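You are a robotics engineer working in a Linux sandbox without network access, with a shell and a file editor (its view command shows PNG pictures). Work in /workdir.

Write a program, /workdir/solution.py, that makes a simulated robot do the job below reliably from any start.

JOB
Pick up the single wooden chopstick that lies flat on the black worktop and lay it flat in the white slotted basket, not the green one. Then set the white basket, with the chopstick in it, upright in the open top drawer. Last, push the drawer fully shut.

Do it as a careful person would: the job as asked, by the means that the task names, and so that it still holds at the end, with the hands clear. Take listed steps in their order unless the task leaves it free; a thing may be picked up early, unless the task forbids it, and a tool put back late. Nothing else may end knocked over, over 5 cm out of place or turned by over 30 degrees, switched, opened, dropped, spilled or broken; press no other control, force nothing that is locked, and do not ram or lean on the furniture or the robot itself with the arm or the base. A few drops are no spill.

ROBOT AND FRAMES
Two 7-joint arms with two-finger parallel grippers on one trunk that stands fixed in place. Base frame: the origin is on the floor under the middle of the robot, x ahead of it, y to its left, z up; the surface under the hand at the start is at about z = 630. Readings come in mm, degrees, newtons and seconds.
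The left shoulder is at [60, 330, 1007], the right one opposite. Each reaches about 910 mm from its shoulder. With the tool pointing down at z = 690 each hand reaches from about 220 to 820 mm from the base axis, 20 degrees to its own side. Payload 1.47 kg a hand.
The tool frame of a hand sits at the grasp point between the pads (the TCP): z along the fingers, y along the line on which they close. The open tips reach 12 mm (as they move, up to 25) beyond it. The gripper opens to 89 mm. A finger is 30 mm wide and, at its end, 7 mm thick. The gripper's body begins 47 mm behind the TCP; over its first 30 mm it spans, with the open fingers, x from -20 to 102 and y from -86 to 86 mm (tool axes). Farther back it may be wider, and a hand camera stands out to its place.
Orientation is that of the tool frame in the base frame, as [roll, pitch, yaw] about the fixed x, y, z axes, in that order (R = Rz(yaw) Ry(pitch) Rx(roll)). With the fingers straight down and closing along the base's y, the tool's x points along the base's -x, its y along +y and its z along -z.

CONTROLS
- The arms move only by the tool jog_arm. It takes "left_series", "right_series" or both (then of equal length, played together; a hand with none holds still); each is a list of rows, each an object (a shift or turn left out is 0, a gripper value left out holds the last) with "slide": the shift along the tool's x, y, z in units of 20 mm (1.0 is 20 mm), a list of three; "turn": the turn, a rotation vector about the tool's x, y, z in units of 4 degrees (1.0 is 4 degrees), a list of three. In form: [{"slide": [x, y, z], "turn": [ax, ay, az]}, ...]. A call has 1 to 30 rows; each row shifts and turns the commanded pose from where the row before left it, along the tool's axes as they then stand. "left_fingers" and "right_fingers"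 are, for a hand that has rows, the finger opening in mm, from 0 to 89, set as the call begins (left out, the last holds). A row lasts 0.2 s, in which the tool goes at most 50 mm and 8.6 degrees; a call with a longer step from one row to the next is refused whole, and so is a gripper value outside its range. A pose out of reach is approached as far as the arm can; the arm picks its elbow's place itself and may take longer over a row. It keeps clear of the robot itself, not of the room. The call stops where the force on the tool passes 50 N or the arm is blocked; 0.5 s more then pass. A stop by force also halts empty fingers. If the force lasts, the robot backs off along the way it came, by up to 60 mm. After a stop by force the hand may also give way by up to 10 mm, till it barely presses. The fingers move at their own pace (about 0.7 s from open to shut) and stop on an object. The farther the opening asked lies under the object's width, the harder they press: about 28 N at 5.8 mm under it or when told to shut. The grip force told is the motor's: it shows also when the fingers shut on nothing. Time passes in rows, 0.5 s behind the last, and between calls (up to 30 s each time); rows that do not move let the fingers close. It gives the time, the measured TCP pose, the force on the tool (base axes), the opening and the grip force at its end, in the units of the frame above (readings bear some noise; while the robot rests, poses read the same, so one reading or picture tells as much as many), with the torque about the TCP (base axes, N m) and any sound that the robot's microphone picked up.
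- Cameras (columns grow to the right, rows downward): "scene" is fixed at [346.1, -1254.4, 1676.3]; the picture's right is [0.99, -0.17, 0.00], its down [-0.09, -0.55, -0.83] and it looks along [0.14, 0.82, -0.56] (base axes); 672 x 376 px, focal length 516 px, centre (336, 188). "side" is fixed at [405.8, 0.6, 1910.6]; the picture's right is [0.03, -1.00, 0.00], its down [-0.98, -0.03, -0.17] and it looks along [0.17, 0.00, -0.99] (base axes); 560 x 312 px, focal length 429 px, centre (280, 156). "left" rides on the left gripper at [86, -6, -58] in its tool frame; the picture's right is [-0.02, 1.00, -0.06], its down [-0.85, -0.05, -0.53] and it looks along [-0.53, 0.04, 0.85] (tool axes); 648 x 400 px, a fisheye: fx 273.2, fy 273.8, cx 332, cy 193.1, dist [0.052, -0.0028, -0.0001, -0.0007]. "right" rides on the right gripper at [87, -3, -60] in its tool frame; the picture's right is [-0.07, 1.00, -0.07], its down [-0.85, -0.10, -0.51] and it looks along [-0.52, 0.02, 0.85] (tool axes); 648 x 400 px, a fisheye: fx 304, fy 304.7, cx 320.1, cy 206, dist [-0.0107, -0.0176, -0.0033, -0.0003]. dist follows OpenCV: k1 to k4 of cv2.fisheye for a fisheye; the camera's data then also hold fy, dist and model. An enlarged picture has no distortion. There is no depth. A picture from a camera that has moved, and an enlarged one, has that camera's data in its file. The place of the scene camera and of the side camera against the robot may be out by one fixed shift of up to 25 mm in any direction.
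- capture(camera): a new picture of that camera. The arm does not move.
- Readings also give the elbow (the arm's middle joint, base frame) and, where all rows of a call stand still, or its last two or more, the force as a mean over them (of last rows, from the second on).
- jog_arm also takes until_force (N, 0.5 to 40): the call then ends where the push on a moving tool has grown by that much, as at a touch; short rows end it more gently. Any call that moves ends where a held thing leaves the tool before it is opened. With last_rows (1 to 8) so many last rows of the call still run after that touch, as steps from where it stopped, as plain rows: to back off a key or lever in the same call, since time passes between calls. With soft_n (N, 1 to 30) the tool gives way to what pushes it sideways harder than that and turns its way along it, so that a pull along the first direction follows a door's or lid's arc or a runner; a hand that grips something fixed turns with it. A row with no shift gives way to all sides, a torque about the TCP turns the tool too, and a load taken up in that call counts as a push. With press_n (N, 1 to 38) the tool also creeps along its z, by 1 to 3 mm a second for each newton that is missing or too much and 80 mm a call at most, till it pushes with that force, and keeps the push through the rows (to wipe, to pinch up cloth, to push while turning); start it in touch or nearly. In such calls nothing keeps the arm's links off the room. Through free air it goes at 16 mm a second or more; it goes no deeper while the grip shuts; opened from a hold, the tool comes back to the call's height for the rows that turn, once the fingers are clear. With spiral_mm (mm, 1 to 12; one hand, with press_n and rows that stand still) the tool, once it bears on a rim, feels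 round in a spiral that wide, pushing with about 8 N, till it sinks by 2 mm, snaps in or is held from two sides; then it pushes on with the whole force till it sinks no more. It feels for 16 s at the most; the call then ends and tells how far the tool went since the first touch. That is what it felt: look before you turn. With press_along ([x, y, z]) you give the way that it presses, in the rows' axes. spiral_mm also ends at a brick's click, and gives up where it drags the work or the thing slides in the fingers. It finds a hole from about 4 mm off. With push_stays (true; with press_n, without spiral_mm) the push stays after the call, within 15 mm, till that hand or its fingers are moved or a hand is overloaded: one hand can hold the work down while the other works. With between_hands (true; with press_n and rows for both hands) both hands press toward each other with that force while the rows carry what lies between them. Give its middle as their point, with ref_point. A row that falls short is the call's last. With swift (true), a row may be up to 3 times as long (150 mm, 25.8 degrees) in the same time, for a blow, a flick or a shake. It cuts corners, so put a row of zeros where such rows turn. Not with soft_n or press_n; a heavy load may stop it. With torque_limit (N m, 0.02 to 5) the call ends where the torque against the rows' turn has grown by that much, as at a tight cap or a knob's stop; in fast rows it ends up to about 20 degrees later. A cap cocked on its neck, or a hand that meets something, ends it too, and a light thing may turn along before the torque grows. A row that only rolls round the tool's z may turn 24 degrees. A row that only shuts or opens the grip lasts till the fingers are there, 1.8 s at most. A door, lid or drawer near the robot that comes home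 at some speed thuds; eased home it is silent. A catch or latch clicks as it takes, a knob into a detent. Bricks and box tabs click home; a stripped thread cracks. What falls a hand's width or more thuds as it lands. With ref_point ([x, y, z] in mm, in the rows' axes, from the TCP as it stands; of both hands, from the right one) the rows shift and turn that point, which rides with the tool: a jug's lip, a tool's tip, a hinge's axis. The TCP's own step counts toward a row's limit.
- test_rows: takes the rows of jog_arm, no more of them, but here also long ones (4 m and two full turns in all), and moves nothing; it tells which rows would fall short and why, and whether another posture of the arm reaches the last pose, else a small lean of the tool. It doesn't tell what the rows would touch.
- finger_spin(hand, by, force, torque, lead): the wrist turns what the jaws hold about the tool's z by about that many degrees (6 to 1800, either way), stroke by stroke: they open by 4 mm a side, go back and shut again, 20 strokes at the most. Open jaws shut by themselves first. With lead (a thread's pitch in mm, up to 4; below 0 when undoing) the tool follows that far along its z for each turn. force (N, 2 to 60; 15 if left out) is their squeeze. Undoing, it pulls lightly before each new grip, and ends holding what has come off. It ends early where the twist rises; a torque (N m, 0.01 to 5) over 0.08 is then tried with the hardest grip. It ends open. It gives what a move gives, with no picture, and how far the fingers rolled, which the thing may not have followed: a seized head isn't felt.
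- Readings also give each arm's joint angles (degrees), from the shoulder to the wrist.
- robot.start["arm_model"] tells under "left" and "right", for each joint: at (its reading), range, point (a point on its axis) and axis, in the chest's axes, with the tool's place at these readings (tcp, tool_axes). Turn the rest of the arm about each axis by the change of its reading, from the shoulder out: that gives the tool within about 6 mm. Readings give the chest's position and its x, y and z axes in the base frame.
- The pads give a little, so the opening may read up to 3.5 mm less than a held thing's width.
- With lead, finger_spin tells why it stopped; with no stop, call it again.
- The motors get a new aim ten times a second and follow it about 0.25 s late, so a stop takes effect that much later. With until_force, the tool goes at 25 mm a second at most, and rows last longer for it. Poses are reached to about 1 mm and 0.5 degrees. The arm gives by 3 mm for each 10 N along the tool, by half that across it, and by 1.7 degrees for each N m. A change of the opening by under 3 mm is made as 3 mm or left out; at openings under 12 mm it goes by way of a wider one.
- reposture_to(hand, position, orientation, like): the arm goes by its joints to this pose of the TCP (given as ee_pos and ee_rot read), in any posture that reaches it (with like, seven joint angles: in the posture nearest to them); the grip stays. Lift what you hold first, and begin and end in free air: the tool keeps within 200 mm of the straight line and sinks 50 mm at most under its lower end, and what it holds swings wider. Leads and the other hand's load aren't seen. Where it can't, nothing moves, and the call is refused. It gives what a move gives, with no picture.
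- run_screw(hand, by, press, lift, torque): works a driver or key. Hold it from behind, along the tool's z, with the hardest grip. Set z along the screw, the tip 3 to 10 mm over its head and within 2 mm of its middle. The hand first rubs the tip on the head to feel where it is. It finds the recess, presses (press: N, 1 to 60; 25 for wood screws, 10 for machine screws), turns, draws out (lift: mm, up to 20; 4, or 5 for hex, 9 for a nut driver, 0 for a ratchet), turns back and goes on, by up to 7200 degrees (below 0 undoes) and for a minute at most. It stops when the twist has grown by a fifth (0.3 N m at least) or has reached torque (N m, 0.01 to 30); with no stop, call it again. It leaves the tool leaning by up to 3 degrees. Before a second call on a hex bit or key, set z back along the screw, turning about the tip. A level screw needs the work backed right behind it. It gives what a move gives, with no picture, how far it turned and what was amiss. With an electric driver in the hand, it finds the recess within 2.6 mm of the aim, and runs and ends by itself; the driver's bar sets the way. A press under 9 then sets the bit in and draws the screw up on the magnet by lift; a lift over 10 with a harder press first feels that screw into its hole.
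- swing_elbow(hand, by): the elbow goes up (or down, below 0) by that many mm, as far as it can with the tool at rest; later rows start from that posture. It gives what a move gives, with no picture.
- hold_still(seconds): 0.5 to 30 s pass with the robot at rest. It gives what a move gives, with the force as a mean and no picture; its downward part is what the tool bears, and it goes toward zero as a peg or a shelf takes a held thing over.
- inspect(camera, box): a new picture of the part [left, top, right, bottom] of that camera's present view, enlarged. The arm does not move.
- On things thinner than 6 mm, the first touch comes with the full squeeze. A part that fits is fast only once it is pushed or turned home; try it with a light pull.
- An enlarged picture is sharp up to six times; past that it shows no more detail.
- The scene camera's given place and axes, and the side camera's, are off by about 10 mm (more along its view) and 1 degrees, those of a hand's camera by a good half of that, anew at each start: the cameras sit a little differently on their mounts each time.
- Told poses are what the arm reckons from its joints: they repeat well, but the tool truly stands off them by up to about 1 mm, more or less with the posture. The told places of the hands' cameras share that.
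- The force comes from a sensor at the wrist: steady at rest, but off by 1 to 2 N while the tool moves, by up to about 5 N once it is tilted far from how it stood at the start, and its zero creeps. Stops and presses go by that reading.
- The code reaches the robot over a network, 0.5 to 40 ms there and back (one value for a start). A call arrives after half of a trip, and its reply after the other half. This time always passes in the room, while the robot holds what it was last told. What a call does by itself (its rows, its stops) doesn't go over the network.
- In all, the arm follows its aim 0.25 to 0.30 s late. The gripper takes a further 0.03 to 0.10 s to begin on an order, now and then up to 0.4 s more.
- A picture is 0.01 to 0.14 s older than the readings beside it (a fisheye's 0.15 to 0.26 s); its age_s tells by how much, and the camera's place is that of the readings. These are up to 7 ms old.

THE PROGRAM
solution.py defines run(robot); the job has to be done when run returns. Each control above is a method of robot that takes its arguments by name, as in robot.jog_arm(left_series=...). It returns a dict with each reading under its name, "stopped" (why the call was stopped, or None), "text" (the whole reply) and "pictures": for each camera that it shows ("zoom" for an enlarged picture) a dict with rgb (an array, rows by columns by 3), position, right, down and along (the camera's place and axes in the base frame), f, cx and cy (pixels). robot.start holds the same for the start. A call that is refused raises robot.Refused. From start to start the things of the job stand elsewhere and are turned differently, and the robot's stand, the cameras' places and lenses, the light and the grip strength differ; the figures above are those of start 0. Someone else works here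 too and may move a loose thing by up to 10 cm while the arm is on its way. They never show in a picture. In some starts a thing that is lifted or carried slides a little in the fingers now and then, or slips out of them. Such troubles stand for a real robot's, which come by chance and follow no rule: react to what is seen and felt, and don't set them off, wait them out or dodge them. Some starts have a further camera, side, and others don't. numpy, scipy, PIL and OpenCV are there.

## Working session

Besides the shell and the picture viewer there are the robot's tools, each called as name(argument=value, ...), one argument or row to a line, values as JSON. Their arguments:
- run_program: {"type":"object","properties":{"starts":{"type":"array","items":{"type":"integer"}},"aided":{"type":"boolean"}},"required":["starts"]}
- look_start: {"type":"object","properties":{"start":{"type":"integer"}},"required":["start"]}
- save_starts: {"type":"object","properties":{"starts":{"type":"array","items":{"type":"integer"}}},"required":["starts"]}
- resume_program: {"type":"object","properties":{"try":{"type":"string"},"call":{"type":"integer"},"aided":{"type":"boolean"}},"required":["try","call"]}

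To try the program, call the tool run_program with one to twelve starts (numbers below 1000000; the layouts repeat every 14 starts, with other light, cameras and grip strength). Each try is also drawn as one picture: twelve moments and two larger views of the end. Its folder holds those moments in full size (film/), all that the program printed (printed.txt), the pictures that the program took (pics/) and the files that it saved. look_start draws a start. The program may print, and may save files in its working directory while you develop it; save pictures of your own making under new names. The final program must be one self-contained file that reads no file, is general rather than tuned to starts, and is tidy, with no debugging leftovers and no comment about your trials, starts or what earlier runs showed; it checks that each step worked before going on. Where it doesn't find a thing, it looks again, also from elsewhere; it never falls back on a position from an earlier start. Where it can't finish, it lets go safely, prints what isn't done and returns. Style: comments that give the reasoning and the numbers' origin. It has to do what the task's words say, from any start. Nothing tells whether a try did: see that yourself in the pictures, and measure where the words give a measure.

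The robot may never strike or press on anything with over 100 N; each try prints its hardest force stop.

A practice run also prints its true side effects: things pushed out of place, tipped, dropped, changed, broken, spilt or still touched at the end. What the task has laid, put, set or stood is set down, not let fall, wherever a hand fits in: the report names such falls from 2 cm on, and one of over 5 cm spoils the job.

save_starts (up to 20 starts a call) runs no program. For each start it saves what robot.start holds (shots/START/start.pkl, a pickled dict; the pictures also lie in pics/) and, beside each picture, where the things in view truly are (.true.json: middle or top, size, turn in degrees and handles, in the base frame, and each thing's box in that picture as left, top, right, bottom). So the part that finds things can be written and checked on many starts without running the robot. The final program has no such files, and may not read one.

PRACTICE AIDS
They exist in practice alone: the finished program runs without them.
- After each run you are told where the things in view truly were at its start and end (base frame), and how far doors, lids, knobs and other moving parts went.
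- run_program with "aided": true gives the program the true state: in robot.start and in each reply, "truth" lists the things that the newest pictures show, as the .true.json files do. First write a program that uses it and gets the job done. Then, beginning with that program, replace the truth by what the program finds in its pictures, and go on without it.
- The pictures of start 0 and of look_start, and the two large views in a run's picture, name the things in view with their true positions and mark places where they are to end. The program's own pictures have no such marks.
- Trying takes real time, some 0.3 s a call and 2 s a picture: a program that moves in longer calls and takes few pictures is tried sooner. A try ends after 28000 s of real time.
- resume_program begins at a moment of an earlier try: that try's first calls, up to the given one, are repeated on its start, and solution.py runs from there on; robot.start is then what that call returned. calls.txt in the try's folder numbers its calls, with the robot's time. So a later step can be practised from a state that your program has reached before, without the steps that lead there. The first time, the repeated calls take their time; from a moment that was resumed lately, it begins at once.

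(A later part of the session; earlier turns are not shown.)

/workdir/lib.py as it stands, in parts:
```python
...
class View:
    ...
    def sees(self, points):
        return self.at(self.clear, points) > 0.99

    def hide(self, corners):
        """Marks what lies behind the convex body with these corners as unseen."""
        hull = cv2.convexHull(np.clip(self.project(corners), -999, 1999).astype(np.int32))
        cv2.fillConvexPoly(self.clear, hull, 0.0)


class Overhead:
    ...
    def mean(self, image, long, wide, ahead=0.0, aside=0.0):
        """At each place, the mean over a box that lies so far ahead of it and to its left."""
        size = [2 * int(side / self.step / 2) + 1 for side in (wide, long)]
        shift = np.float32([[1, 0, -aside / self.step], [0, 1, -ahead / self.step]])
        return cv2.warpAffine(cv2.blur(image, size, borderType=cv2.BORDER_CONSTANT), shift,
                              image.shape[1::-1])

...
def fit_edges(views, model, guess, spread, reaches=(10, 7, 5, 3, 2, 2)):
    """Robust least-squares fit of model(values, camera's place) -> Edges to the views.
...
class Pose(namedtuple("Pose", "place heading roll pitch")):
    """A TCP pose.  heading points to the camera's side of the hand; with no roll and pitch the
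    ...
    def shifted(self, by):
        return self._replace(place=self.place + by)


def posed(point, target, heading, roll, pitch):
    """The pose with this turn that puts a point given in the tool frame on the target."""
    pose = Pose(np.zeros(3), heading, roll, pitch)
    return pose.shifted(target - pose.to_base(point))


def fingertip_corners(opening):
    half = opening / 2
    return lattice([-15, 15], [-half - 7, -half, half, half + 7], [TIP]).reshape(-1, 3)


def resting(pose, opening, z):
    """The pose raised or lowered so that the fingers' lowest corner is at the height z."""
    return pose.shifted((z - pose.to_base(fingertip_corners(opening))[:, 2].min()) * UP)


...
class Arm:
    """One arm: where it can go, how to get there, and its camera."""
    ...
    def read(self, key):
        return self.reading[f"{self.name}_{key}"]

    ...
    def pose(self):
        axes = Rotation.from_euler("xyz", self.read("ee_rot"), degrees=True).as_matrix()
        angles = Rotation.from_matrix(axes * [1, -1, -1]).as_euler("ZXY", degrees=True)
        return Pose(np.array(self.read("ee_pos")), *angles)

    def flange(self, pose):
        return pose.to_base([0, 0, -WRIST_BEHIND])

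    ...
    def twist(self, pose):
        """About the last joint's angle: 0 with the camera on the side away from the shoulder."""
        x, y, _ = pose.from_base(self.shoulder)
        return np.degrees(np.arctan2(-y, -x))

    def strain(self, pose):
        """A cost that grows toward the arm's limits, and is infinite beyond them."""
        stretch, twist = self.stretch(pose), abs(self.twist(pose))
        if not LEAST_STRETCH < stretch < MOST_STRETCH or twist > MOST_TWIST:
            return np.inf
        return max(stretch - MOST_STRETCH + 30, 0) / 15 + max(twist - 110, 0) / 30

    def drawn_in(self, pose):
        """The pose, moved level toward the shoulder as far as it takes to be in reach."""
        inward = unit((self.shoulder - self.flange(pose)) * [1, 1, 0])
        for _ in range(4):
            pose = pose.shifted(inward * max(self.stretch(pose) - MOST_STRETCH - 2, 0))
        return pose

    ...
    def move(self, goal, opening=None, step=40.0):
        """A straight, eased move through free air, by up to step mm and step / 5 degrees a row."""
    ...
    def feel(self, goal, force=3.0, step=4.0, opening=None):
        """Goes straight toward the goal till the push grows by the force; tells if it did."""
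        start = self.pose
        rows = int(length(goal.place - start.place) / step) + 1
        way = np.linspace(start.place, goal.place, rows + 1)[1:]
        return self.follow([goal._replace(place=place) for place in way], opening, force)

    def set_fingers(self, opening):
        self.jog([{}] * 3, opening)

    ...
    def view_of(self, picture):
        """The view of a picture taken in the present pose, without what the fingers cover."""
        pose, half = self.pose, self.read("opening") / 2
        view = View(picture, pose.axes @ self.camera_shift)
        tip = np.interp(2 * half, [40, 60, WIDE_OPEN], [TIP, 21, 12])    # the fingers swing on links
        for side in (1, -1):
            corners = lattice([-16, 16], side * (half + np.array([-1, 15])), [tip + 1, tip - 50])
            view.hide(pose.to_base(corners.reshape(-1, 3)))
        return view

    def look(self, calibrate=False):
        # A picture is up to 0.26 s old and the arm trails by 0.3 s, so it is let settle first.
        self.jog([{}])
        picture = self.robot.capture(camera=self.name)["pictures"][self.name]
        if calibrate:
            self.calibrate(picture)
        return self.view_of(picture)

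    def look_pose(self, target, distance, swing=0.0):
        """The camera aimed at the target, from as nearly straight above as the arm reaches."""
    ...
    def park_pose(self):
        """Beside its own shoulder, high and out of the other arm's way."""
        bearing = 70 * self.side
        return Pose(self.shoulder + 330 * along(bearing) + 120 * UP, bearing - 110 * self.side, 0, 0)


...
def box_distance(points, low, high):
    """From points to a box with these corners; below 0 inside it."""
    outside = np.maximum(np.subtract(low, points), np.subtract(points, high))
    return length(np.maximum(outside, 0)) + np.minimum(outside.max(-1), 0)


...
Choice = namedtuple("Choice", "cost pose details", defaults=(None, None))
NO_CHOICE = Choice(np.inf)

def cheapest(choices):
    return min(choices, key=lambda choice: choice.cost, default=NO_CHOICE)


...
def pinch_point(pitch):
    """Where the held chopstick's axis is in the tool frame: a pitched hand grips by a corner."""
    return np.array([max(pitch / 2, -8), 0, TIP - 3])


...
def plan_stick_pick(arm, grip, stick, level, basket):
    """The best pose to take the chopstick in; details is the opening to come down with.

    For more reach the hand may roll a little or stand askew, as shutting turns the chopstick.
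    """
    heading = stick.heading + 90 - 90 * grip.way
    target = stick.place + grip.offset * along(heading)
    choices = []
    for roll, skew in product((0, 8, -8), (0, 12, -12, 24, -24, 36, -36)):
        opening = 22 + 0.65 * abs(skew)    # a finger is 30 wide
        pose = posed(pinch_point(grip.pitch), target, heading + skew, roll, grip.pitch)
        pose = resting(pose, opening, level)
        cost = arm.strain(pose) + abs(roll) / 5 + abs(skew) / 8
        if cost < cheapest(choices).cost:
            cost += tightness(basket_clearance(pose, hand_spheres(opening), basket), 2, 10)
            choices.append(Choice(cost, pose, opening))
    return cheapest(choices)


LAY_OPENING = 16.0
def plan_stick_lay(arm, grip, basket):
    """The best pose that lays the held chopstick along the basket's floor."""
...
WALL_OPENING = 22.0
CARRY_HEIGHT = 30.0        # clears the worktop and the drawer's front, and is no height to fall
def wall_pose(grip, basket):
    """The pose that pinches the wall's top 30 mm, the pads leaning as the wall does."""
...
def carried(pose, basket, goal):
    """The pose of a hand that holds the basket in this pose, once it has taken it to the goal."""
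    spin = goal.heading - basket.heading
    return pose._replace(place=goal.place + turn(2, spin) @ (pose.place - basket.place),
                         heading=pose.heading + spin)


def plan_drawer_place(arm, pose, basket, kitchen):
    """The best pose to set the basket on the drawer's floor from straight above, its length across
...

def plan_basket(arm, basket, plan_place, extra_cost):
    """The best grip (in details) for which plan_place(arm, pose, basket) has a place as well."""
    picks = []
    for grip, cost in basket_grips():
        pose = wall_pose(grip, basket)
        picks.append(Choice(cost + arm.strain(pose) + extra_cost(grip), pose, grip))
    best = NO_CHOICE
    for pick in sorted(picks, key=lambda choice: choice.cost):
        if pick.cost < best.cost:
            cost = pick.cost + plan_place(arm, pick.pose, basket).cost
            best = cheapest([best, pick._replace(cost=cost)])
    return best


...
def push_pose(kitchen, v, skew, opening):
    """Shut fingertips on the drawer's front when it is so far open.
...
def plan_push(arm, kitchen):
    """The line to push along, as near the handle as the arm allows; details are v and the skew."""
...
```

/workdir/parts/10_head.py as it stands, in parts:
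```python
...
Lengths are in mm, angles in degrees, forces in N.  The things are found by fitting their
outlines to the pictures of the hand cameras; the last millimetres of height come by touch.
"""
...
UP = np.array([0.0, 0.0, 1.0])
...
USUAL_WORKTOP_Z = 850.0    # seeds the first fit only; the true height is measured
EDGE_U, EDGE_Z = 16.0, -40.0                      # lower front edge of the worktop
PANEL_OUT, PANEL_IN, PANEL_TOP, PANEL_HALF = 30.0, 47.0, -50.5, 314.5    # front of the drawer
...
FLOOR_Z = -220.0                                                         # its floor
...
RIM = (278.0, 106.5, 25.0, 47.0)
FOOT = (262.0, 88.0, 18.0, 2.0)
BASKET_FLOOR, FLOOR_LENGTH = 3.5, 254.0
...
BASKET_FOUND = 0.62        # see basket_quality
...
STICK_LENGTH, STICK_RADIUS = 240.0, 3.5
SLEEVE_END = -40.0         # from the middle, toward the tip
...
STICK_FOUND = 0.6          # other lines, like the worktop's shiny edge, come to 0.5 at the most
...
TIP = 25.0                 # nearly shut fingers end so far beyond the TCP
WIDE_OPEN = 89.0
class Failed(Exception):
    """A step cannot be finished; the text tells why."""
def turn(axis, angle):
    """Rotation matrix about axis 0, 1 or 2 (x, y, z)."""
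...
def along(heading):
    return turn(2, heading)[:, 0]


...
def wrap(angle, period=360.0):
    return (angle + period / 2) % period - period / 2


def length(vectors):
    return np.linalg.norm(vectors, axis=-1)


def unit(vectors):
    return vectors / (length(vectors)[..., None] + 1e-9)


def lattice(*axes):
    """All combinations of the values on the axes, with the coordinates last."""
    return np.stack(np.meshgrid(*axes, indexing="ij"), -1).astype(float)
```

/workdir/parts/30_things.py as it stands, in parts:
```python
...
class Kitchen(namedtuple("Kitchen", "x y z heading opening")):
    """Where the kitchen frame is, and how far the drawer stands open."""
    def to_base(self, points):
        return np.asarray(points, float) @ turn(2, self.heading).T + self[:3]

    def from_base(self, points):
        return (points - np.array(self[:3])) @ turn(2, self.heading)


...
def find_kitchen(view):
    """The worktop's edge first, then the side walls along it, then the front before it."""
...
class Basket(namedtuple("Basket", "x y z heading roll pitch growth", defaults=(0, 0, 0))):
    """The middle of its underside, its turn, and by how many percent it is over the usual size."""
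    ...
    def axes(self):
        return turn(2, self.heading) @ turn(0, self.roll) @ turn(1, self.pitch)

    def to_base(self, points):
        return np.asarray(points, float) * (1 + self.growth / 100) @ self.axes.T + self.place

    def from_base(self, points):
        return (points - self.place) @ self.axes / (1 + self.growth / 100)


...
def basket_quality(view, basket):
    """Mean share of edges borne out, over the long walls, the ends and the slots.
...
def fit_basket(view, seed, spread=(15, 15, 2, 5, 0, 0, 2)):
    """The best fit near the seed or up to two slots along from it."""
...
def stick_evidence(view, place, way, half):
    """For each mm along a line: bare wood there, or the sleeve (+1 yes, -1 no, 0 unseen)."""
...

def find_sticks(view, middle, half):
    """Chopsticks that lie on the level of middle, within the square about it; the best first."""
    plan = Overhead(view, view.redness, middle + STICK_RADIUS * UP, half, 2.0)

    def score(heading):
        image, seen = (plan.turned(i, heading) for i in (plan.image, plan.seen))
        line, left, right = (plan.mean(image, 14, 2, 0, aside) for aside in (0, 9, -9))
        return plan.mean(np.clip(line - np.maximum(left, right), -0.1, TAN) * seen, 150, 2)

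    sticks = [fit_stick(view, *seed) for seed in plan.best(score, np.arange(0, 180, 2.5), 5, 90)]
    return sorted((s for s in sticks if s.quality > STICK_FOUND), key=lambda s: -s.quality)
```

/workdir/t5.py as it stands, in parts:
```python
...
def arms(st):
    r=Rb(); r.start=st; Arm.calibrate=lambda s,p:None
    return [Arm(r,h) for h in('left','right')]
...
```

```bash
cd /workdir; python - <<'E'
p='parts/40_arm.py'; s=open(p).read()
s=s.replace('''def posed(point, target, heading, roll, pitch):''','''def pose_from(place, axes):
    angles = Rotation.from_matrix(axes * [1, -1, -1]).as_euler("ZXY", degrees=True)
    return Pose(np.array(place), *angles)


def posed(point, target, heading, roll, pitch):''')
s=s.replace('''        angles = Rotation.from_matrix(axes * [1, -1, -1]).as_euler("ZXY", degrees=True)
        return Pose(np.array(self.read("ee_pos")), *angles)
''','''        return pose_from(self.read("ee_pos"), axes)
''')
s=s.replace('''def fingertip_corners(opening):
    half = opening / 2
    return lattice([-15, 15], [-half - 7, -half, half, half + 7], [TIP]).reshape(-1, 3)


def resting(pose, opening, z):
    """The pose raised or lowered so that the fingers' lowest corner is at the height z."""
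    return pose.shifted((z - pose.to_base(fingertip_corners(opening))[:, 2].min()) * UP)
''','''def tip_reach(opening):
    """How far the fingers end beyond the TCP; they swing on links."""
    return np.interp(opening, [25, 40, 60, WIDE_OPEN], [TIP, 24.2, 20.7, 12.0])


def tip_height(pose, opening):
    """The height of the fingers' lowest corner."""
    corners = lattice([-15, 15], [-opening / 2 - 7, opening / 2 + 7], [tip_reach(opening)])
    return pose.to_base(corners)[..., 2].min()


def resting(pose, opening, z):
    """The pose raised or lowered so that the fingers just touch the height z."""
    return pose.shifted((z - tip_height(pose, opening)) * UP)
''')
s=s.replace('''        tip = np.interp(2 * half, [40, 60, WIDE_OPEN], [TIP, 21, 12])    # the fingers swing on links
''','''        tip = tip_reach(2 * half)
''')
s=s.replace('''    def drawn_in(self, pose):
        """The pose, moved level toward the shoulder as far as it takes to be in reach."""
        inward = unit((self.shoulder - self.flange(pose)) * [1, 1, 0])
        for _ in range(4):
''','''    def in_reach(self, pose):
        """The pose, moved level as far as it takes to be in reach and 260 off the shoulder."""
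        gap = (self.shoulder - self.flange(pose)) * [1, 1, 0]
        inward = unit(gap)
        pose = pose.shifted(inward * min(length(gap) - 260, 0))
        for _ in range(4):
''').replace("drawn_in","in_reach")
open(p,'w').write(s)
p='parts/50_plan.py'; s=open(p).read()
s=s.replace('''def cheapest(choices):
    return min(choices, key=lambda choice: choice.cost, default=NO_CHOICE)
''','''def cheapest(choices):
    return min([NO_CHOICE, *choices], key=lambda choice: choice.cost)
''')
s=s.replace("(0, 12, -12, 24, -24, 36, -36)):","(0, 12, -12, 24, -24, 36, -36, 48, -48)):")
s=s.replace("abs(skew) / 8","(skew / 15) ** 2")
s=s.replace('''    spin = goal.heading - basket.heading
    return pose._replace(place=goal.place + turn(2, spin) @ (pose.place - basket.place),
                         heading=pose.heading + spin)
''','''    spin = goal.axes @ basket.axes.T
    return pose_from(goal.place + spin @ (pose.place - basket.place), spin @ pose.axes)
''')
s=s.replace('''def plan_basket(arm, basket, plan_place''','''def plan_worktop_place(arm, pose, basket, spot):
    """The better of the two poses that set the basket on the spot; details is the basket there."""
    choices = []
    for flip in (0, 180):
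        goal = spot._replace(heading=spot.heading + flip)
        end = carried(pose, basket, goal)
        cost = arm.strain(end) + abs(arm.twist(end) - arm.twist(pose)) / 120
        choices.append(Choice(cost, end, goal))
    return cheapest(choices)


def plan_basket(arm, basket, plan_place''')
open(p,'w').write(s)
p='parts/30_things.py'; s=open(p).read()
s+='''def stick_ends(stick):
    return stick.place + np.outer([-0.5, 0.5], STICK_LENGTH * along(stick.heading))


'''
s=s.replace('''def find_sticks(view, middle, half):
    """Chopsticks that lie on the level of middle, within the square about it; the best first."""''','''def find_stick(view, middle, half, wanted, least=STICK_FOUND):
    """The best chopstick that passes wanted(), on the level of middle in the square about it."""''')
s=s.replace('''    return sorted((s for s in sticks if s.quality > STICK_FOUND), key=lambda s: -s.quality)
''','''    return max((stick for stick in sticks if stick.quality > least and wanted(stick)),
               key=lambda stick: stick.quality, default=None)
''')
open(p,'w').write(s)
E
cat > parts/60_job.py <<'E'
# ---------------------------------------------------------------------------- the job

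HOVER = 70.0               # fingertips so high over the worktop clear the baskets' rims by 20
ATTEMPTS = 6


def held_offset(view, pose, grip):
    """How far from its middle the chopstick is held, by an end of its bare wood; None if unseen."""
    s, offsets = np.arange(-130, 131), grip.offset + np.arange(-45, 46)
    way, beside = turn(2, pose.heading).T[:2]
    pinch = pose.to_base(pinch_point(grip.pitch))
    best = (0.0, None)
    for aside in (0, -2, 2):
        wood = stick_evidence(view, pinch + aside * beside, way, s[-1])[0] * (s > 18)
        on_stick = grip.way * (s + offsets[:, None])
        match = np.where((on_stick > SLEEVE_END) & (on_stick <= STICK_LENGTH / 2), wood, -wood).sum(1)
        fitting = offsets[match > match.max() - 1]
        if np.ptp(fitting) < 5 and match.max() > max(best[0], 0.7 * abs(wood).sum()):
            best = (match.max(), fitting.mean())
    return best[1]


def has_moved(before, after):
    return length(after.place - before.place) > 12 or abs(wrap(after.heading - before.heading, 180)) > 6


class Job:
    def __init__(self, robot):
        self.robot = robot
        self.arms = [Arm(robot, "left"), Arm(robot, "right")]
        self.arm = self.arms[0]    # one arm works, the other is parked
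        self.kitchen = self.basket = self.stick = self.overview = None
        self.failures = []         # grips that did not work; the next plan avoids them

    # ---- looking

    def change_to(self, arm):
        if arm is not self.arm:
            self.rise()
            self.arm.move(self.arm.park_pose())
            self.arm = arm

    def rise(self):
        """Up and clear of everything, so that a straight move from here is safe."""
        pose = self.arm.pose
        lack = self.kitchen.z + 130 - tip_height(pose, self.arm.read("opening"))
        if lack > 5:
            self.arm.move(pose.shifted(lack * UP), step=20)

    def look_at(self, target, distance, swing=0.0):
        """A picture from above with the empty hand; it also refines the camera's place."""
        self.rise()
        self.arm.move(self.arm.look_pose(target, distance, swing), WIDE_OPEN)
        return self.arm.look(calibrate=len(self.arm.finger_pictures) < 3)

    def first_views(self):
        pictures = self.robot.start["pictures"]
        for arm in self.arms[::-1]:
            yield arm.view_of(pictures[arm.name])
        for arm, bearing in product(self.arms[::-1], (0, 35, -35)):
            target = arm.shoulder * [1, 1, 0] + 420 * along(bearing) + USUAL_WORKTOP_Z * UP
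            arm.move(arm.look_pose(target, 420))
            yield arm.look(calibrate=True)
            arm.move(arm.park_pose())

    def get_bearings(self):
        self.kitchen = next(filter(None, map(find_kitchen, self.first_views())), None)
        if self.kitchen is None:
            raise Failed("the open drawer was not found")
        self.arms[1].move(self.arms[1].park_pose())

    def measure_drawer(self):
        """The kitchen from over the drawer, with the camera of the hand that will work there."""
        for swing, v in ((0, 60), (30, 0), (-30, 120)):
            view = self.look_at(self.kitchen.to_base([-self.kitchen.opening / 2, v, -50]), 370, swing)
            found = find_kitchen(view)
            if found and length(np.subtract(found[:3], self.kitchen[:3])) < 80:
                self.kitchen = Kitchen(*fit_edges([view], kitchen_edges, [*found[:2], self.kitchen.z,
                                                  *found[3:]], [10, 10, 1.5, 1, 10], (5, 3, 2, 2)))
                return view
        raise Failed("the drawer was not seen well from above")

    def on_worktop(self, stick):
        return EDGE_U + 15 < self.kitchen.from_base(stick.place)[0] < 600

    def level(self, place):
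        return np.array([*place[:2], self.kitchen.z])

    def survey(self, with_stick):
        """Finds the things along the worktop, from one place after another till it has them."""
        self.basket = self.stick = None
        for v, swing in ((480, 0), (230, 0), (750, 0), (400, 35), (600, -35), (0, 0), (950, 0)):
            target = self.kitchen.to_base([150, v, 0])
            view = self.look_at(target, 400, swing)
            if self.basket is None:
                self.basket, self.overview = find_white_basket(view, target, 480), view
            if with_stick and self.stick is None:
                self.stick = find_stick(view, target, 480, self.on_worktop)
            if self.basket and with_stick and self.stick is None:
                self.stick = self.stick_in(view, self.basket)
            if self.basket and (self.stick or not with_stick):
                return
        raise Failed(f"the {'chopstick' if self.basket else 'white basket'} was not found")

    def see_basket(self, view):
        """The basket in a close view: where it was, or up to 10 cm off if it has been moved."""
        seed = Basket(*self.level(self.basket.place), self.basket.heading)
        basket = fit_basket(view, seed)
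        if basket_quality(view, basket) < (BASKET_FOUND if has_moved(seed, basket) else BASKET_STILL):
            basket = find_white_basket(view, seed.place, 300)
        return basket

    @staticmethod
    def stick_in(view, basket):
        """The chopstick over the basket's floor; its white sleeve counts for little there."""
        def inside(stick):
            return (abs(basket.from_base(stick.place)[:2]) < [80, RIM[1] / 2]).all()

        return find_stick(view, basket.to_base([0, 0, BASKET_FLOOR]), 170, inside, 0.3)

    @staticmethod
    def lies_flat(stick, basket):
        """Both its ends are over the floor, with 4 mm allowed for the measuring."""
        core = np.array([FLOOR_LENGTH, FOOT[1] - 6]) / 2 - FOOT[2]
        return box_distance(basket.from_base(stick_ends(stick))[:, :2], -core, core).max() < FOOT[2] + 4

    # ---- moving near things

    def reluctance(self, grip):
        return 3.0 * self.failures.count(grip)

    def best_arm(self, plan):
        """Puts the arm with the better plan(arm) to work; changing arms counts as a cost."""
        choice = plan(self.arm)
        other = self.arms[self.arm is self.arms[0]]
        if choice.cost > 6 and plan(other).cost < choice.cost - 6:
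            self.change_to(other)
            return plan(other)
        return choice

    def touch_down(self, pose, opening=None, force=3.0):
        """Lowers the hand to the pose till it touches; returns how far over the pose that was.

        The last 10 mm go at 5 mm/s, so that the arm's lag of 0.3 s adds only a few newtons.
        """
        arm = self.arm
        for height, step in ((25, 5), (10, 5), (-10, 1)):
            goal = arm.in_reach(pose.shifted(height * UP))
            if goal.place[2] < arm.pose.place[2] and arm.feel(goal, force, step, opening):
                break
        return arm.pose.place[2] - pose.place[2]

    def lift(self, height, step=12.0):
        self.arm.move(self.arm.pose.shifted(height * UP), step=step)

    # ---- the chopstick

    def stick_level(self):
        inside = abs(self.basket.from_base(self.stick.place)[:2]) < np.array(FOOT[:2]) / 2
        return self.kitchen.z + BASKET_FLOOR * inside.all()

    def plan_stick(self, arm):
        return plan_stick(arm, self.stick, self.stick_level(), self.basket, self.reluctance)

    def hover_over_stick(self, plan):
        """Looks again from just above, and follows the chopstick if it has been moved."""
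        for _ in range(4):
            self.arm.move(plan.pose.shifted(HOVER * UP), WIDE_OPEN)
            view, before = self.arm.look(), self.stick
            level = self.stick_level()
            self.stick = find_stick(view, np.r_[before.place[:2], level], 240, self.on_worktop,
                                    STICK_FOUND if level == self.kitchen.z else 0.3)
            if self.stick is None:
                raise Failed("the chopstick was no longer there")
            pick = plan_stick_pick(self.arm, plan.details, self.stick, self.stick_level(), self.basket)
            if pick.pose and not has_moved(before, self.stick) and not has_moved(plan.pose, pick.pose):
                return plan.details, pick
            plan = self.plan_stick(self.arm)
            if plan.pose is None:
                break
        raise Failed("the chopstick was moved out of the planned reach")

    def pick_stick(self, grip, pick):
        """Pinches the chopstick with the fingertips half a millimetre over the worktop."""
        arm, opening = self.arm, pick.details
        early = self.touch_down(pick.pose, opening)
        if abs(early) > 9:
            raise Failed("the fingers did not come down on the worktop beside the chopstick")
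        level = tip_height(arm.pose, opening)
        if opening > 25 or abs(pick.pose.roll) > 1:
            # Shutting changes the tips' height here, so they feel for the worktop once more.
            arm.move(resting(arm.pose, 14, max(level + 0.5, tip_height(arm.pose, 14))), 14)
            arm.set_fingers(14)
            self.touch_down(resting(arm.pose, 14, level))
        arm.move(arm.pose.shifted(0.5 * UP))
        arm.set_fingers(0)
        if arm.read("opening") < 2:    # it is 5.5 to 8 thick, and the pads give by up to 3.5
            raise Failed("the fingers shut on nothing")
        self.kitchen = self.kitchen._replace(z=self.kitchen.z + level - self.stick_level())
        return grip

    def see_held_stick(self, grip):
        """A view past the held chopstick, and the grip as it is now."""
        arm = self.arm
        view, pose = arm.look(), arm.pose
        offset = held_offset(view, pose, grip)
        if arm.read("opening") < 2 or offset is None:
            raise Failed("the chopstick slipped in the fingers")
        corners = lattice([-120 - offset, 120 - offset], [-6, 6], [0]).reshape(-1, 3)
        for part in np.linspace(0, 1, 8)[:-1]:    # in pieces, as the fisheye bends it
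            piece = np.vstack([corners[:2] + (corners[2:] - corners[:2]) * f for f in (part, part + 1 / 7)])
            view.hide(pose.to_base(pinch_point(grip.pitch)) + piece @ turn(2, pose.heading).T)
        return view, grip._replace(offset=offset)

    def lay_stick(self, grip):
        """Carries the held chopstick over the basket, looks, and lays it on the basket's floor."""
        arm = self.arm
        for _ in range(5):
            lay = plan_stick_lay(arm, grip, self.basket)
            if lay.pose is None:
                raise Failed("the basket was moved out of the planned reach")
            arm.move(lay.pose.shifted(HOVER * UP), step=25)
            view, grip = self.see_held_stick(grip)
            basket = self.see_basket(view)
            if basket is None:
                self.lift(120)
                view, grip = self.see_held_stick(grip)
                basket = self.see_basket(view)
            if basket is None:
                raise Failed("the basket was no longer there")
            self.basket = Basket(*self.level(basket.place), wrap(basket.heading - self.basket.heading, 180) + self.basket.heading)
            aim = plan_stick_lay(arm, grip, self.basket)
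            if aim.pose is None or has_moved(lay.pose, aim.pose):
                continue
            arm.move(aim.pose.shifted(HOVER * UP), step=12)
            if self.touch_down(aim.pose, force=5.0) > 7:
                self.lift(HOVER - 10)
                continue
            self.lift(0.5 + abs(aim.pose.roll) / 10)    # room for the lower finger to open
            arm.set_fingers(LAY_OPENING)
            self.lift(HOVER)
            return
        raise Failed("the chopstick did not go down onto the basket's floor")

    def put_stick_back(self, pose):
        """Lays the chopstick, if the hand still has it, where it was taken from, and lets go."""
        arm = self.arm
        if 2 < arm.read("opening") < 10:
            self.lift(max(pose.place[2] + HOVER - arm.pose.place[2], 0))
            arm.move(pose.shifted(HOVER * UP), step=25)
            self.touch_down(pose)
            self.lift(1)
        arm.set_fingers(max(arm.read("opening"), LAY_OPENING))

    def stick_is_in(self):
        """Checks from above that the chopstick lies flat in the basket."""
        for swing in (0, 40):
            view = self.look_at(self.basket.place, 270, swing)
            basket = self.see_basket(view)
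            stick = basket and self.stick_in(view, basket)
            if stick:
                self.basket, self.stick = basket, stick
                return self.lies_flat(stick, basket)
        return False

    def stick_into_basket(self):
        self.survey(with_stick=True)
        if self.lies_flat(self.stick, self.basket) and self.stick_is_in() and not self.failures:
            return
        plan = self.best_arm(self.plan_stick)
        if plan.pose is None:
            self.bring_basket_nearer()
            self.survey(with_stick=True)
            plan = self.best_arm(self.plan_stick)
        if plan.pose is None:
            raise Failed("the chopstick is out of reach")
        grip, pick = self.hover_over_stick(plan)
        try:
            self.pick_stick(grip, pick)
            _, held = self.see_held_stick(grip)
            self.lift(HOVER)
            self.lay_stick(held)
        except Failed:
            self.failures.append(grip)
            self.put_stick_back(pick.pose)
            raise
        if not self.stick_is_in():
            raise Failed("the chopstick does not lie flat in the basket")

    # ---- the basket

    def is_free(self, spot):
        """Whether the overview shows bare worktop all over the spot, but for the basket itself."""
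        points = spot.to_base(lattice(np.arange(-150, 151, 10), np.arange(-65, 66, 10), [0]).reshape(-1, 3))
        others = (abs(self.basket.from_base(points)[:, :2]) > np.array(RIM[:2]) / 2 + 35).any(1)
        light = self.overview.at(self.overview.log, points)[others & self.overview.sees(points)]
        strip_light = self.overview.at(self.overview.log, self.kitchen.to_base(
            lattice(np.arange(50, 150, 10), np.arange(0, 900, 10), [0])))
        return (light > np.median(strip_light) + 0.7).sum() < 6

    def bring_basket_nearer(self):
        """Sets the empty basket where the hand that takes the chopstick can lay it in."""
        stick_points = np.linspace(*stick_ends(self.stick), 13)
        spots = [Basket(*self.kitchen.to_base([u, v, 0]), self.kitchen.heading + heading)
                 for u, heading in ((90, 90), (170, 0)) for v in range(100, 901, 30)]
        for spot in sorted(spots, key=lambda spot: length(spot.place - self.basket.place)):
            half = np.array(RIM[:2]) / 2
            apart = box_distance(spot.from_base(stick_points)[:, :2], -half, half).min()
            if apart > 45 and self.is_free(spot) and any(
                    plan_stick(arm, self.stick, self.kitchen.z, spot, self.reluctance).pose
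                    for arm in self.arms):
                def plan_place(arm, pose, basket):
                    return plan_worktop_place(arm, pose, basket, spot)

                if any(plan_basket(arm, self.basket, plan_place, self.reluctance).pose
                       for arm in self.arms):
                    return self.move_basket(plan_place)
        raise Failed("no grip reaches both the chopstick and the basket")

    def hover_over_basket(self, plan_place):
        """Looks again from just above the wall, and follows the basket if it has been moved."""
        def plan(arm):
            return plan_basket(arm, self.basket, plan_place, self.reluctance)

        for _ in range(4):
            pick = self.best_arm(plan)
            if pick.pose is None:
                raise Failed("the basket is out of reach")
            self.arm.move(pick.pose.shifted(HOVER * UP), WIDE_OPEN)
            before, basket = self.basket, self.see_basket(self.arm.look())
            if basket is None:
                raise Failed("the basket was no longer there")
            heading = before.heading + wrap(basket.heading - before.heading, 180)
            self.basket = basket._replace(z=self.kitchen.z, heading=heading)
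            if not has_moved(before, basket):
                return pick.details, wall_pose(pick.details, self.basket)
        raise Failed("the basket did not stay in its place")

    def see_held_basket(self, expected):
        """Where the basket is that the hand should be holding; it may have slid or tilted."""
        view = self.arm.look()
        fits = [Basket(*fit_edges([view], basket_edges, [*expected.to_base([x, 0, z]), *expected[3:]],
                                  [8, 8, 8, 3, 6, 6, 0], (24, 16, 10, 7, 5, 3, 3)))
                for x, z in product((0, -7, 7), (0, -12))]
        basket = max(fits, key=lambda fit: basket_quality(view, fit))
        if basket_quality(view, basket) < 0.3:
            raise Failed("the basket slipped in the fingers")
        return basket

    def move_basket(self, plan_place):
        """Pinches a wall of the basket and sets it down where plan_place has room for it."""
        grip, pick = self.hover_over_basket(plan_place)
        arm = self.arm
        try:
            arm.move(pick.shifted(40 * UP), WALL_OPENING, step=12)
            if arm.feel(pick):
                raise Failed("the fingers came down on the basket")
            arm.set_fingers(0)
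            self.carry_basket(plan_place)
        except Failed:
            self.failures.append(grip)
            self.put_basket_back(pick)
            raise

    def carry_basket(self, plan_place):
        arm, basket = self.arm, self.basket
        pose = arm.pose

        def go(goal, step=20.0):
            nonlocal pose, basket
            arm.move(goal, step=step)
            pose, basket = arm.pose, follow(pose, basket, arm.pose)

        go(pose.shifted(CARRY_HEIGHT * UP), 8)
        basket = self.see_held_basket(basket)
        if basket.z < self.kitchen.z + CARRY_HEIGHT / 2:
            raise Failed("the basket did not come up with the hand")
        # It is drawn to the worktop's front before it turns: the other things stand behind it.
        u, v, _ = self.kitchen.from_base(basket.place)
        go(pose.shifted(along(self.kitchen.heading) * min(120 - u, 0)))
        for _ in range(4):
            place = plan_place(arm, pose, basket)
            if place.pose is None:
                raise Failed("the basket slid too far in the fingers")
            above = place.pose.shifted((self.kitchen.z + CARRY_HEIGHT - place.details.z) * UP)
            if not has_moved(pose, above):
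                break
            go(above)
            basket = self.see_held_basket(basket)
        go(above, 8)
        if abs(self.touch_down(place.pose)) > 12:
            raise Failed("the basket did not come down on its place")
        self.release_basket()
        self.basket = place.details

    def release_basket(self):
        """Opens, and draws the fingers out along the leaning wall."""
        arm = self.arm
        arm.set_fingers(WALL_OPENING - 4)
        arm.move(arm.pose._replace(place=arm.pose.to_base([0, 0, -35])), step=8)
        self.rise()

    def put_basket_back(self, pick):
        arm = self.arm
        if arm.read("opening") < 10:
            self.lift(max(pick.place[2] + CARRY_HEIGHT - arm.pose.place[2], 0))
            arm.move(pick.shifted(CARRY_HEIGHT * UP), step=20)
            self.touch_down(pick)
        self.release_basket()

    def basket_in_drawer(self, view):
        """The basket, if it stands upright on the drawer's floor."""
        middle = self.kitchen.to_base([-self.kitchen.opening / 2 + 40, 0, FLOOR_Z])
        return find_white_basket(view, middle, 330)

    def basket_into_drawer(self):
        def plan_place(arm, pose, basket):
            return plan_drawer_place(arm, pose, basket, self.kitchen)

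        self.measure_drawer()
        self.move_basket(plan_place)
        view = self.look_at(self.basket.place, 480)
        basket = self.basket_in_drawer(view)
        stick = basket and self.stick_in(view, basket)
        if not stick:
            raise Failed("the basket with the chopstick was not seen in the drawer")

    # ---- the drawer

    def shut_drawer(self):
        plan = self.best_arm(lambda arm: plan_push(arm, self.kitchen))
        if plan.pose is None:
            raise Failed("the drawer's front is out of reach")
        arm, kitchen = self.arm, self.kitchen

        def at(opening):
            return push_pose(kitchen, *plan.details, opening)

        self.rise()
        arm.move(plan.pose.shifted(170 * UP), 0)
        if arm.feel(plan.pose, step=5):
            raise Failed("the hand met something in front of the drawer")
        arm.follow([at(opening) for opening in np.arange(kitchen.opening + 30, 15, -6)])
        arm.feel(at(-25), force=15, step=1)
        gap = PANEL_OUT - kitchen.from_base(arm.pose.to_base([15, 0, TIP - 1]))[0]
        arm.move(at(60), step=12)
        self.rise()
        if gap > 8:
            raise Failed(f"the drawer stopped {gap:.0f} mm short of shut")


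def follow(pose, basket, new_pose):
    """The basket that is held in the pose, once the hand has gone on to the new pose."""
    spin = new_pose.axes @ pose.axes.T
    angles = Rotation.from_matrix(spin @ basket.axes).as_euler("ZXY", degrees=True)
    return Basket(*new_pose.place + spin @ (basket.place - pose.place), *angles, basket.growth)


def run(robot):
    job = Job(robot)
    job.get_bearings()
    for step in (job.stick_into_basket, job.basket_into_drawer, job.shut_drawer):
        for attempt in range(1):
            try:
                step()
                break
            except Failed as trouble:
                print(step.__name__, trouble)
        else:
            return
    job.arm.move(job.arm.park_pose())
    print("done")
E
sed -i 's/^BASKET_FOUND = 0.62 .*/BASKET_FOUND, BASKET_STILL = 0.62, 0.5    # see basket_quality/' parts/10_head.py
cat > devwrap.py <<'E'

# ======== DEV ONLY
import pickle as _pk, time as _tm, functools as _ft
np.set_printoptions(precision=1,suppress=True,linewidth=220)
_LOG=open('log.txt','w'); _PICS=[]; _T={}
def _fmt(x):
    if isinstance(x,(float,np.floating)): return '%.2f'%x if abs(x)<3 else '%.1f'%x
    if isinstance(x,np.ndarray): return str(x) if x.size<10 else 'arr'
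    if isinstance(x,(tuple,list)): return type(x).__name__.replace('tuple','').replace('list','')+'('+','.join(map(_fmt,x))+')'
    if isinstance(x,View): return 'view'
    if callable(x) or isinstance(x,(Arm,Job)): return '.'
    return str(x)
def _log(*a): print(*map(_fmt,a),file=_LOG,flush=True)
class _Robot:
    def __init__(s,r): s._r=r; s.start=r.start; s.Refused=r.Refused; s.n=0; s.last=r.start
    def __getattr__(s,name):
        def call(**k):
            r=getattr(s._r,name)(**k); s.n+=1
            if name=='jog_arm':
                s.last=r; h='left' if 'left_series' in k else 'right'
                ex={a:v for a,v in r.items() if not any(a.startswith(p) for p in('left_','right_','chest','pictures','text','truth','time')) and v is not None and 'allow a turn' not in a}
                if len(k[h+'_series'])>1 or ex: _log('   #%d'%s.n,'t',r['time'],h[0],len(k[h+'_series']),{a:v for a,v in k.items() if 'series' not in a} or '',np.array(r[h+'_ee_pos']),'F',np.array(r[h+'_force']),'o',r[h+'_opening'],'q',np.array(r[h+'_joint angles']).round().astype(int),ex or '')
            elif r.get('pictures'):
                _PICS.append(dict(n=s.n,pic=list(r['pictures'].values())[0],cam=k['camera'],r={a:v for a,v in s.last.items() if a!='pictures'},truth=r.get('truth'),cal={a.name:a.camera_shift for a in _T['job'].arms},kitchen=tuple(_T['job'].kitchen or ())))
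                tr={t['name']+(str(i) if t.get('tilt',0)>25 and t['name']=='chopstick' else ''):t for i,t in enumerate(r.get('truth') or [])}
                _log('   #%d'%s.n,'PIC',len(_PICS)-1,*[(n,np.array(tr[n].get('top',tr[n].get('centre'))),tr[n].get('yaw'),tr[n].get('foot_top_z','')) for n in('chopstick','white basket') if n in tr],'tilt',tr.get('slotted basket',{}).get('tilt'))
            return r
        return call
def _trace(f,name,extra=None):
    @_ft.wraps(f)
    def g(*a,**k):
        try: r=f(*a,**k)
        except Failed as e: _log(name,'FAILED',e); raise
        _log(name,'->',r,*(extra(a,r) if extra and r is not None else ()))
        return r
    return g
for _n in('find_kitchen','find_stick','held_offset','camera_shift'): globals()[_n]=_trace(globals()[_n],_n)
find_white_basket=_trace(find_white_basket,'find_white_basket',lambda a,r:('q',basket_quality(a[0],r)))
for _n in 'measure_drawer best_arm touch_down hover_over_stick hover_over_basket pick_stick stick_is_in move_basket shut_drawer bring_basket_nearer see_held_basket lay_stick'.split(): setattr(Job,_n,_trace(getattr(Job,_n),_n,(lambda a,r:(a[0].kitchen,)) if _n in('measure_drawer','pick_stick') else (lambda a,r:('exp',a[1],'q',basket_quality(_T['view'],r))) if _n=='see_held_basket' else None))
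Job.see_basket=_trace(Job.see_basket,'see_basket',lambda a,r:('q',basket_quality(a[1],r)))
_look=Arm.look
def _l(s,*a,**k): _T['view']=_look(s,*a,**k); return _T['view']
Arm.look=_l
_init=Job.__init__
def _i(s,r): _T['job']=s; _init(s,r)
Job.__init__=_i
_run=run
def run(robot):
    try: _run(_Robot(robot))
    finally: _pk.dump(_PICS,open('pics.pkl','wb'))
E
cat > build.sh <<'E'
cd /workdir; cat parts/*.py > lib.py; cp lib.py solution.py; [ "$1" = final ] || cat devwrap.py >> solution.py; python -m pyflakes lib.py 2>/dev/null; python -c "import lib"
E
sh build.sh
```

```text
(no output)
```

run_program(
  starts=[4],
  aided=true,
)

```text
start 4: the program crashed; ended at 1 s after 1 calls; force stops 0; side effects: none; picture: runs/007_start4/film.png
truly, at the start (base frame, mm): chopstick middle [417.0, 789.0, 843.0], turned -82.0 degrees; white basket top [678.0, 387.0, 844.0], turned -74.0 degrees; slotted basket middle [681.0, 388.0, 864.0], turned -74.0 degrees; top drawer inside top [695.0, 145.0, 620.0], turned -51.0 degrees; top drawer middle [687.0, 138.0, 654.0], slid to 294.7 (shut 0.0, open 420.0)
truly, at the end (base frame, mm): chopstick middle [417.0, 789.0, 843.0], turned -82.0 degrees; white basket top [678.0, 387.0, 844.0], turned -74.0 degrees; slotted basket middle [681.0, 388.0, 864.0], turned -74.0 degrees; top drawer inside top [695.0, 145.0, 620.0], turned -51.0 degrees; top drawer middle [687.0, 138.0, 654.0], slid to 294.7 (shut 0.0, open 420.0)
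truly, parts that move: top drawer slides from 0 (shut) to 420 (open) mm: 294.7 at the start, 294.7 to 294.7 on the way, 294.7 at the end
Traceback (most recent call last):
  File "solution.py", line 1532, in run
    try: _run(_Robot(robot))
         ~~~~^^^^^^^^^^^^^^^
  File "solution.py", line 1472, in run
    job.get_bearings()
    ~~~~~~~~~~~~~~~~^^
  File "solution.py", line 1081, in get_bearings
    self.arms[1].move(self.arms[1].park_pose())
    ~~~~~~~~~~~~~~~~~^^^^^^^^^^^^^^^^^^^^^^^^^^
  File "solution.py", line 742, in move
    self.follow([self.in_reach(Pose(w[:3], *w[3:])) for w in way], opening)
    ~~~~~~~~~~~^^^^^^^^^^^^^^^^^^^^^^^^^^^^^^^^^^^^^^^^^^^^^^^^^^^^^^^^^^^^
  File "solution.py", line 725, in follow
    stopped = self.jog(rows, opening, **options)
  File "solution.py", line 712, in jog
    self.reading = self.robot.jog_arm(**{f"{self.name}_series": rows}, **options)
                   ~~~~~~~~~~~~~~~~~~^^^^^^^^^^^^^^^^^^^^^^^^^^^^^^^^^^^^^^^^^^^^
  File "solution.py", line 1501, in call
    r=getattr(s._r,name)(**k); s.n+=1
Refused: row 16 steps farther than a row can; nothing moved
```

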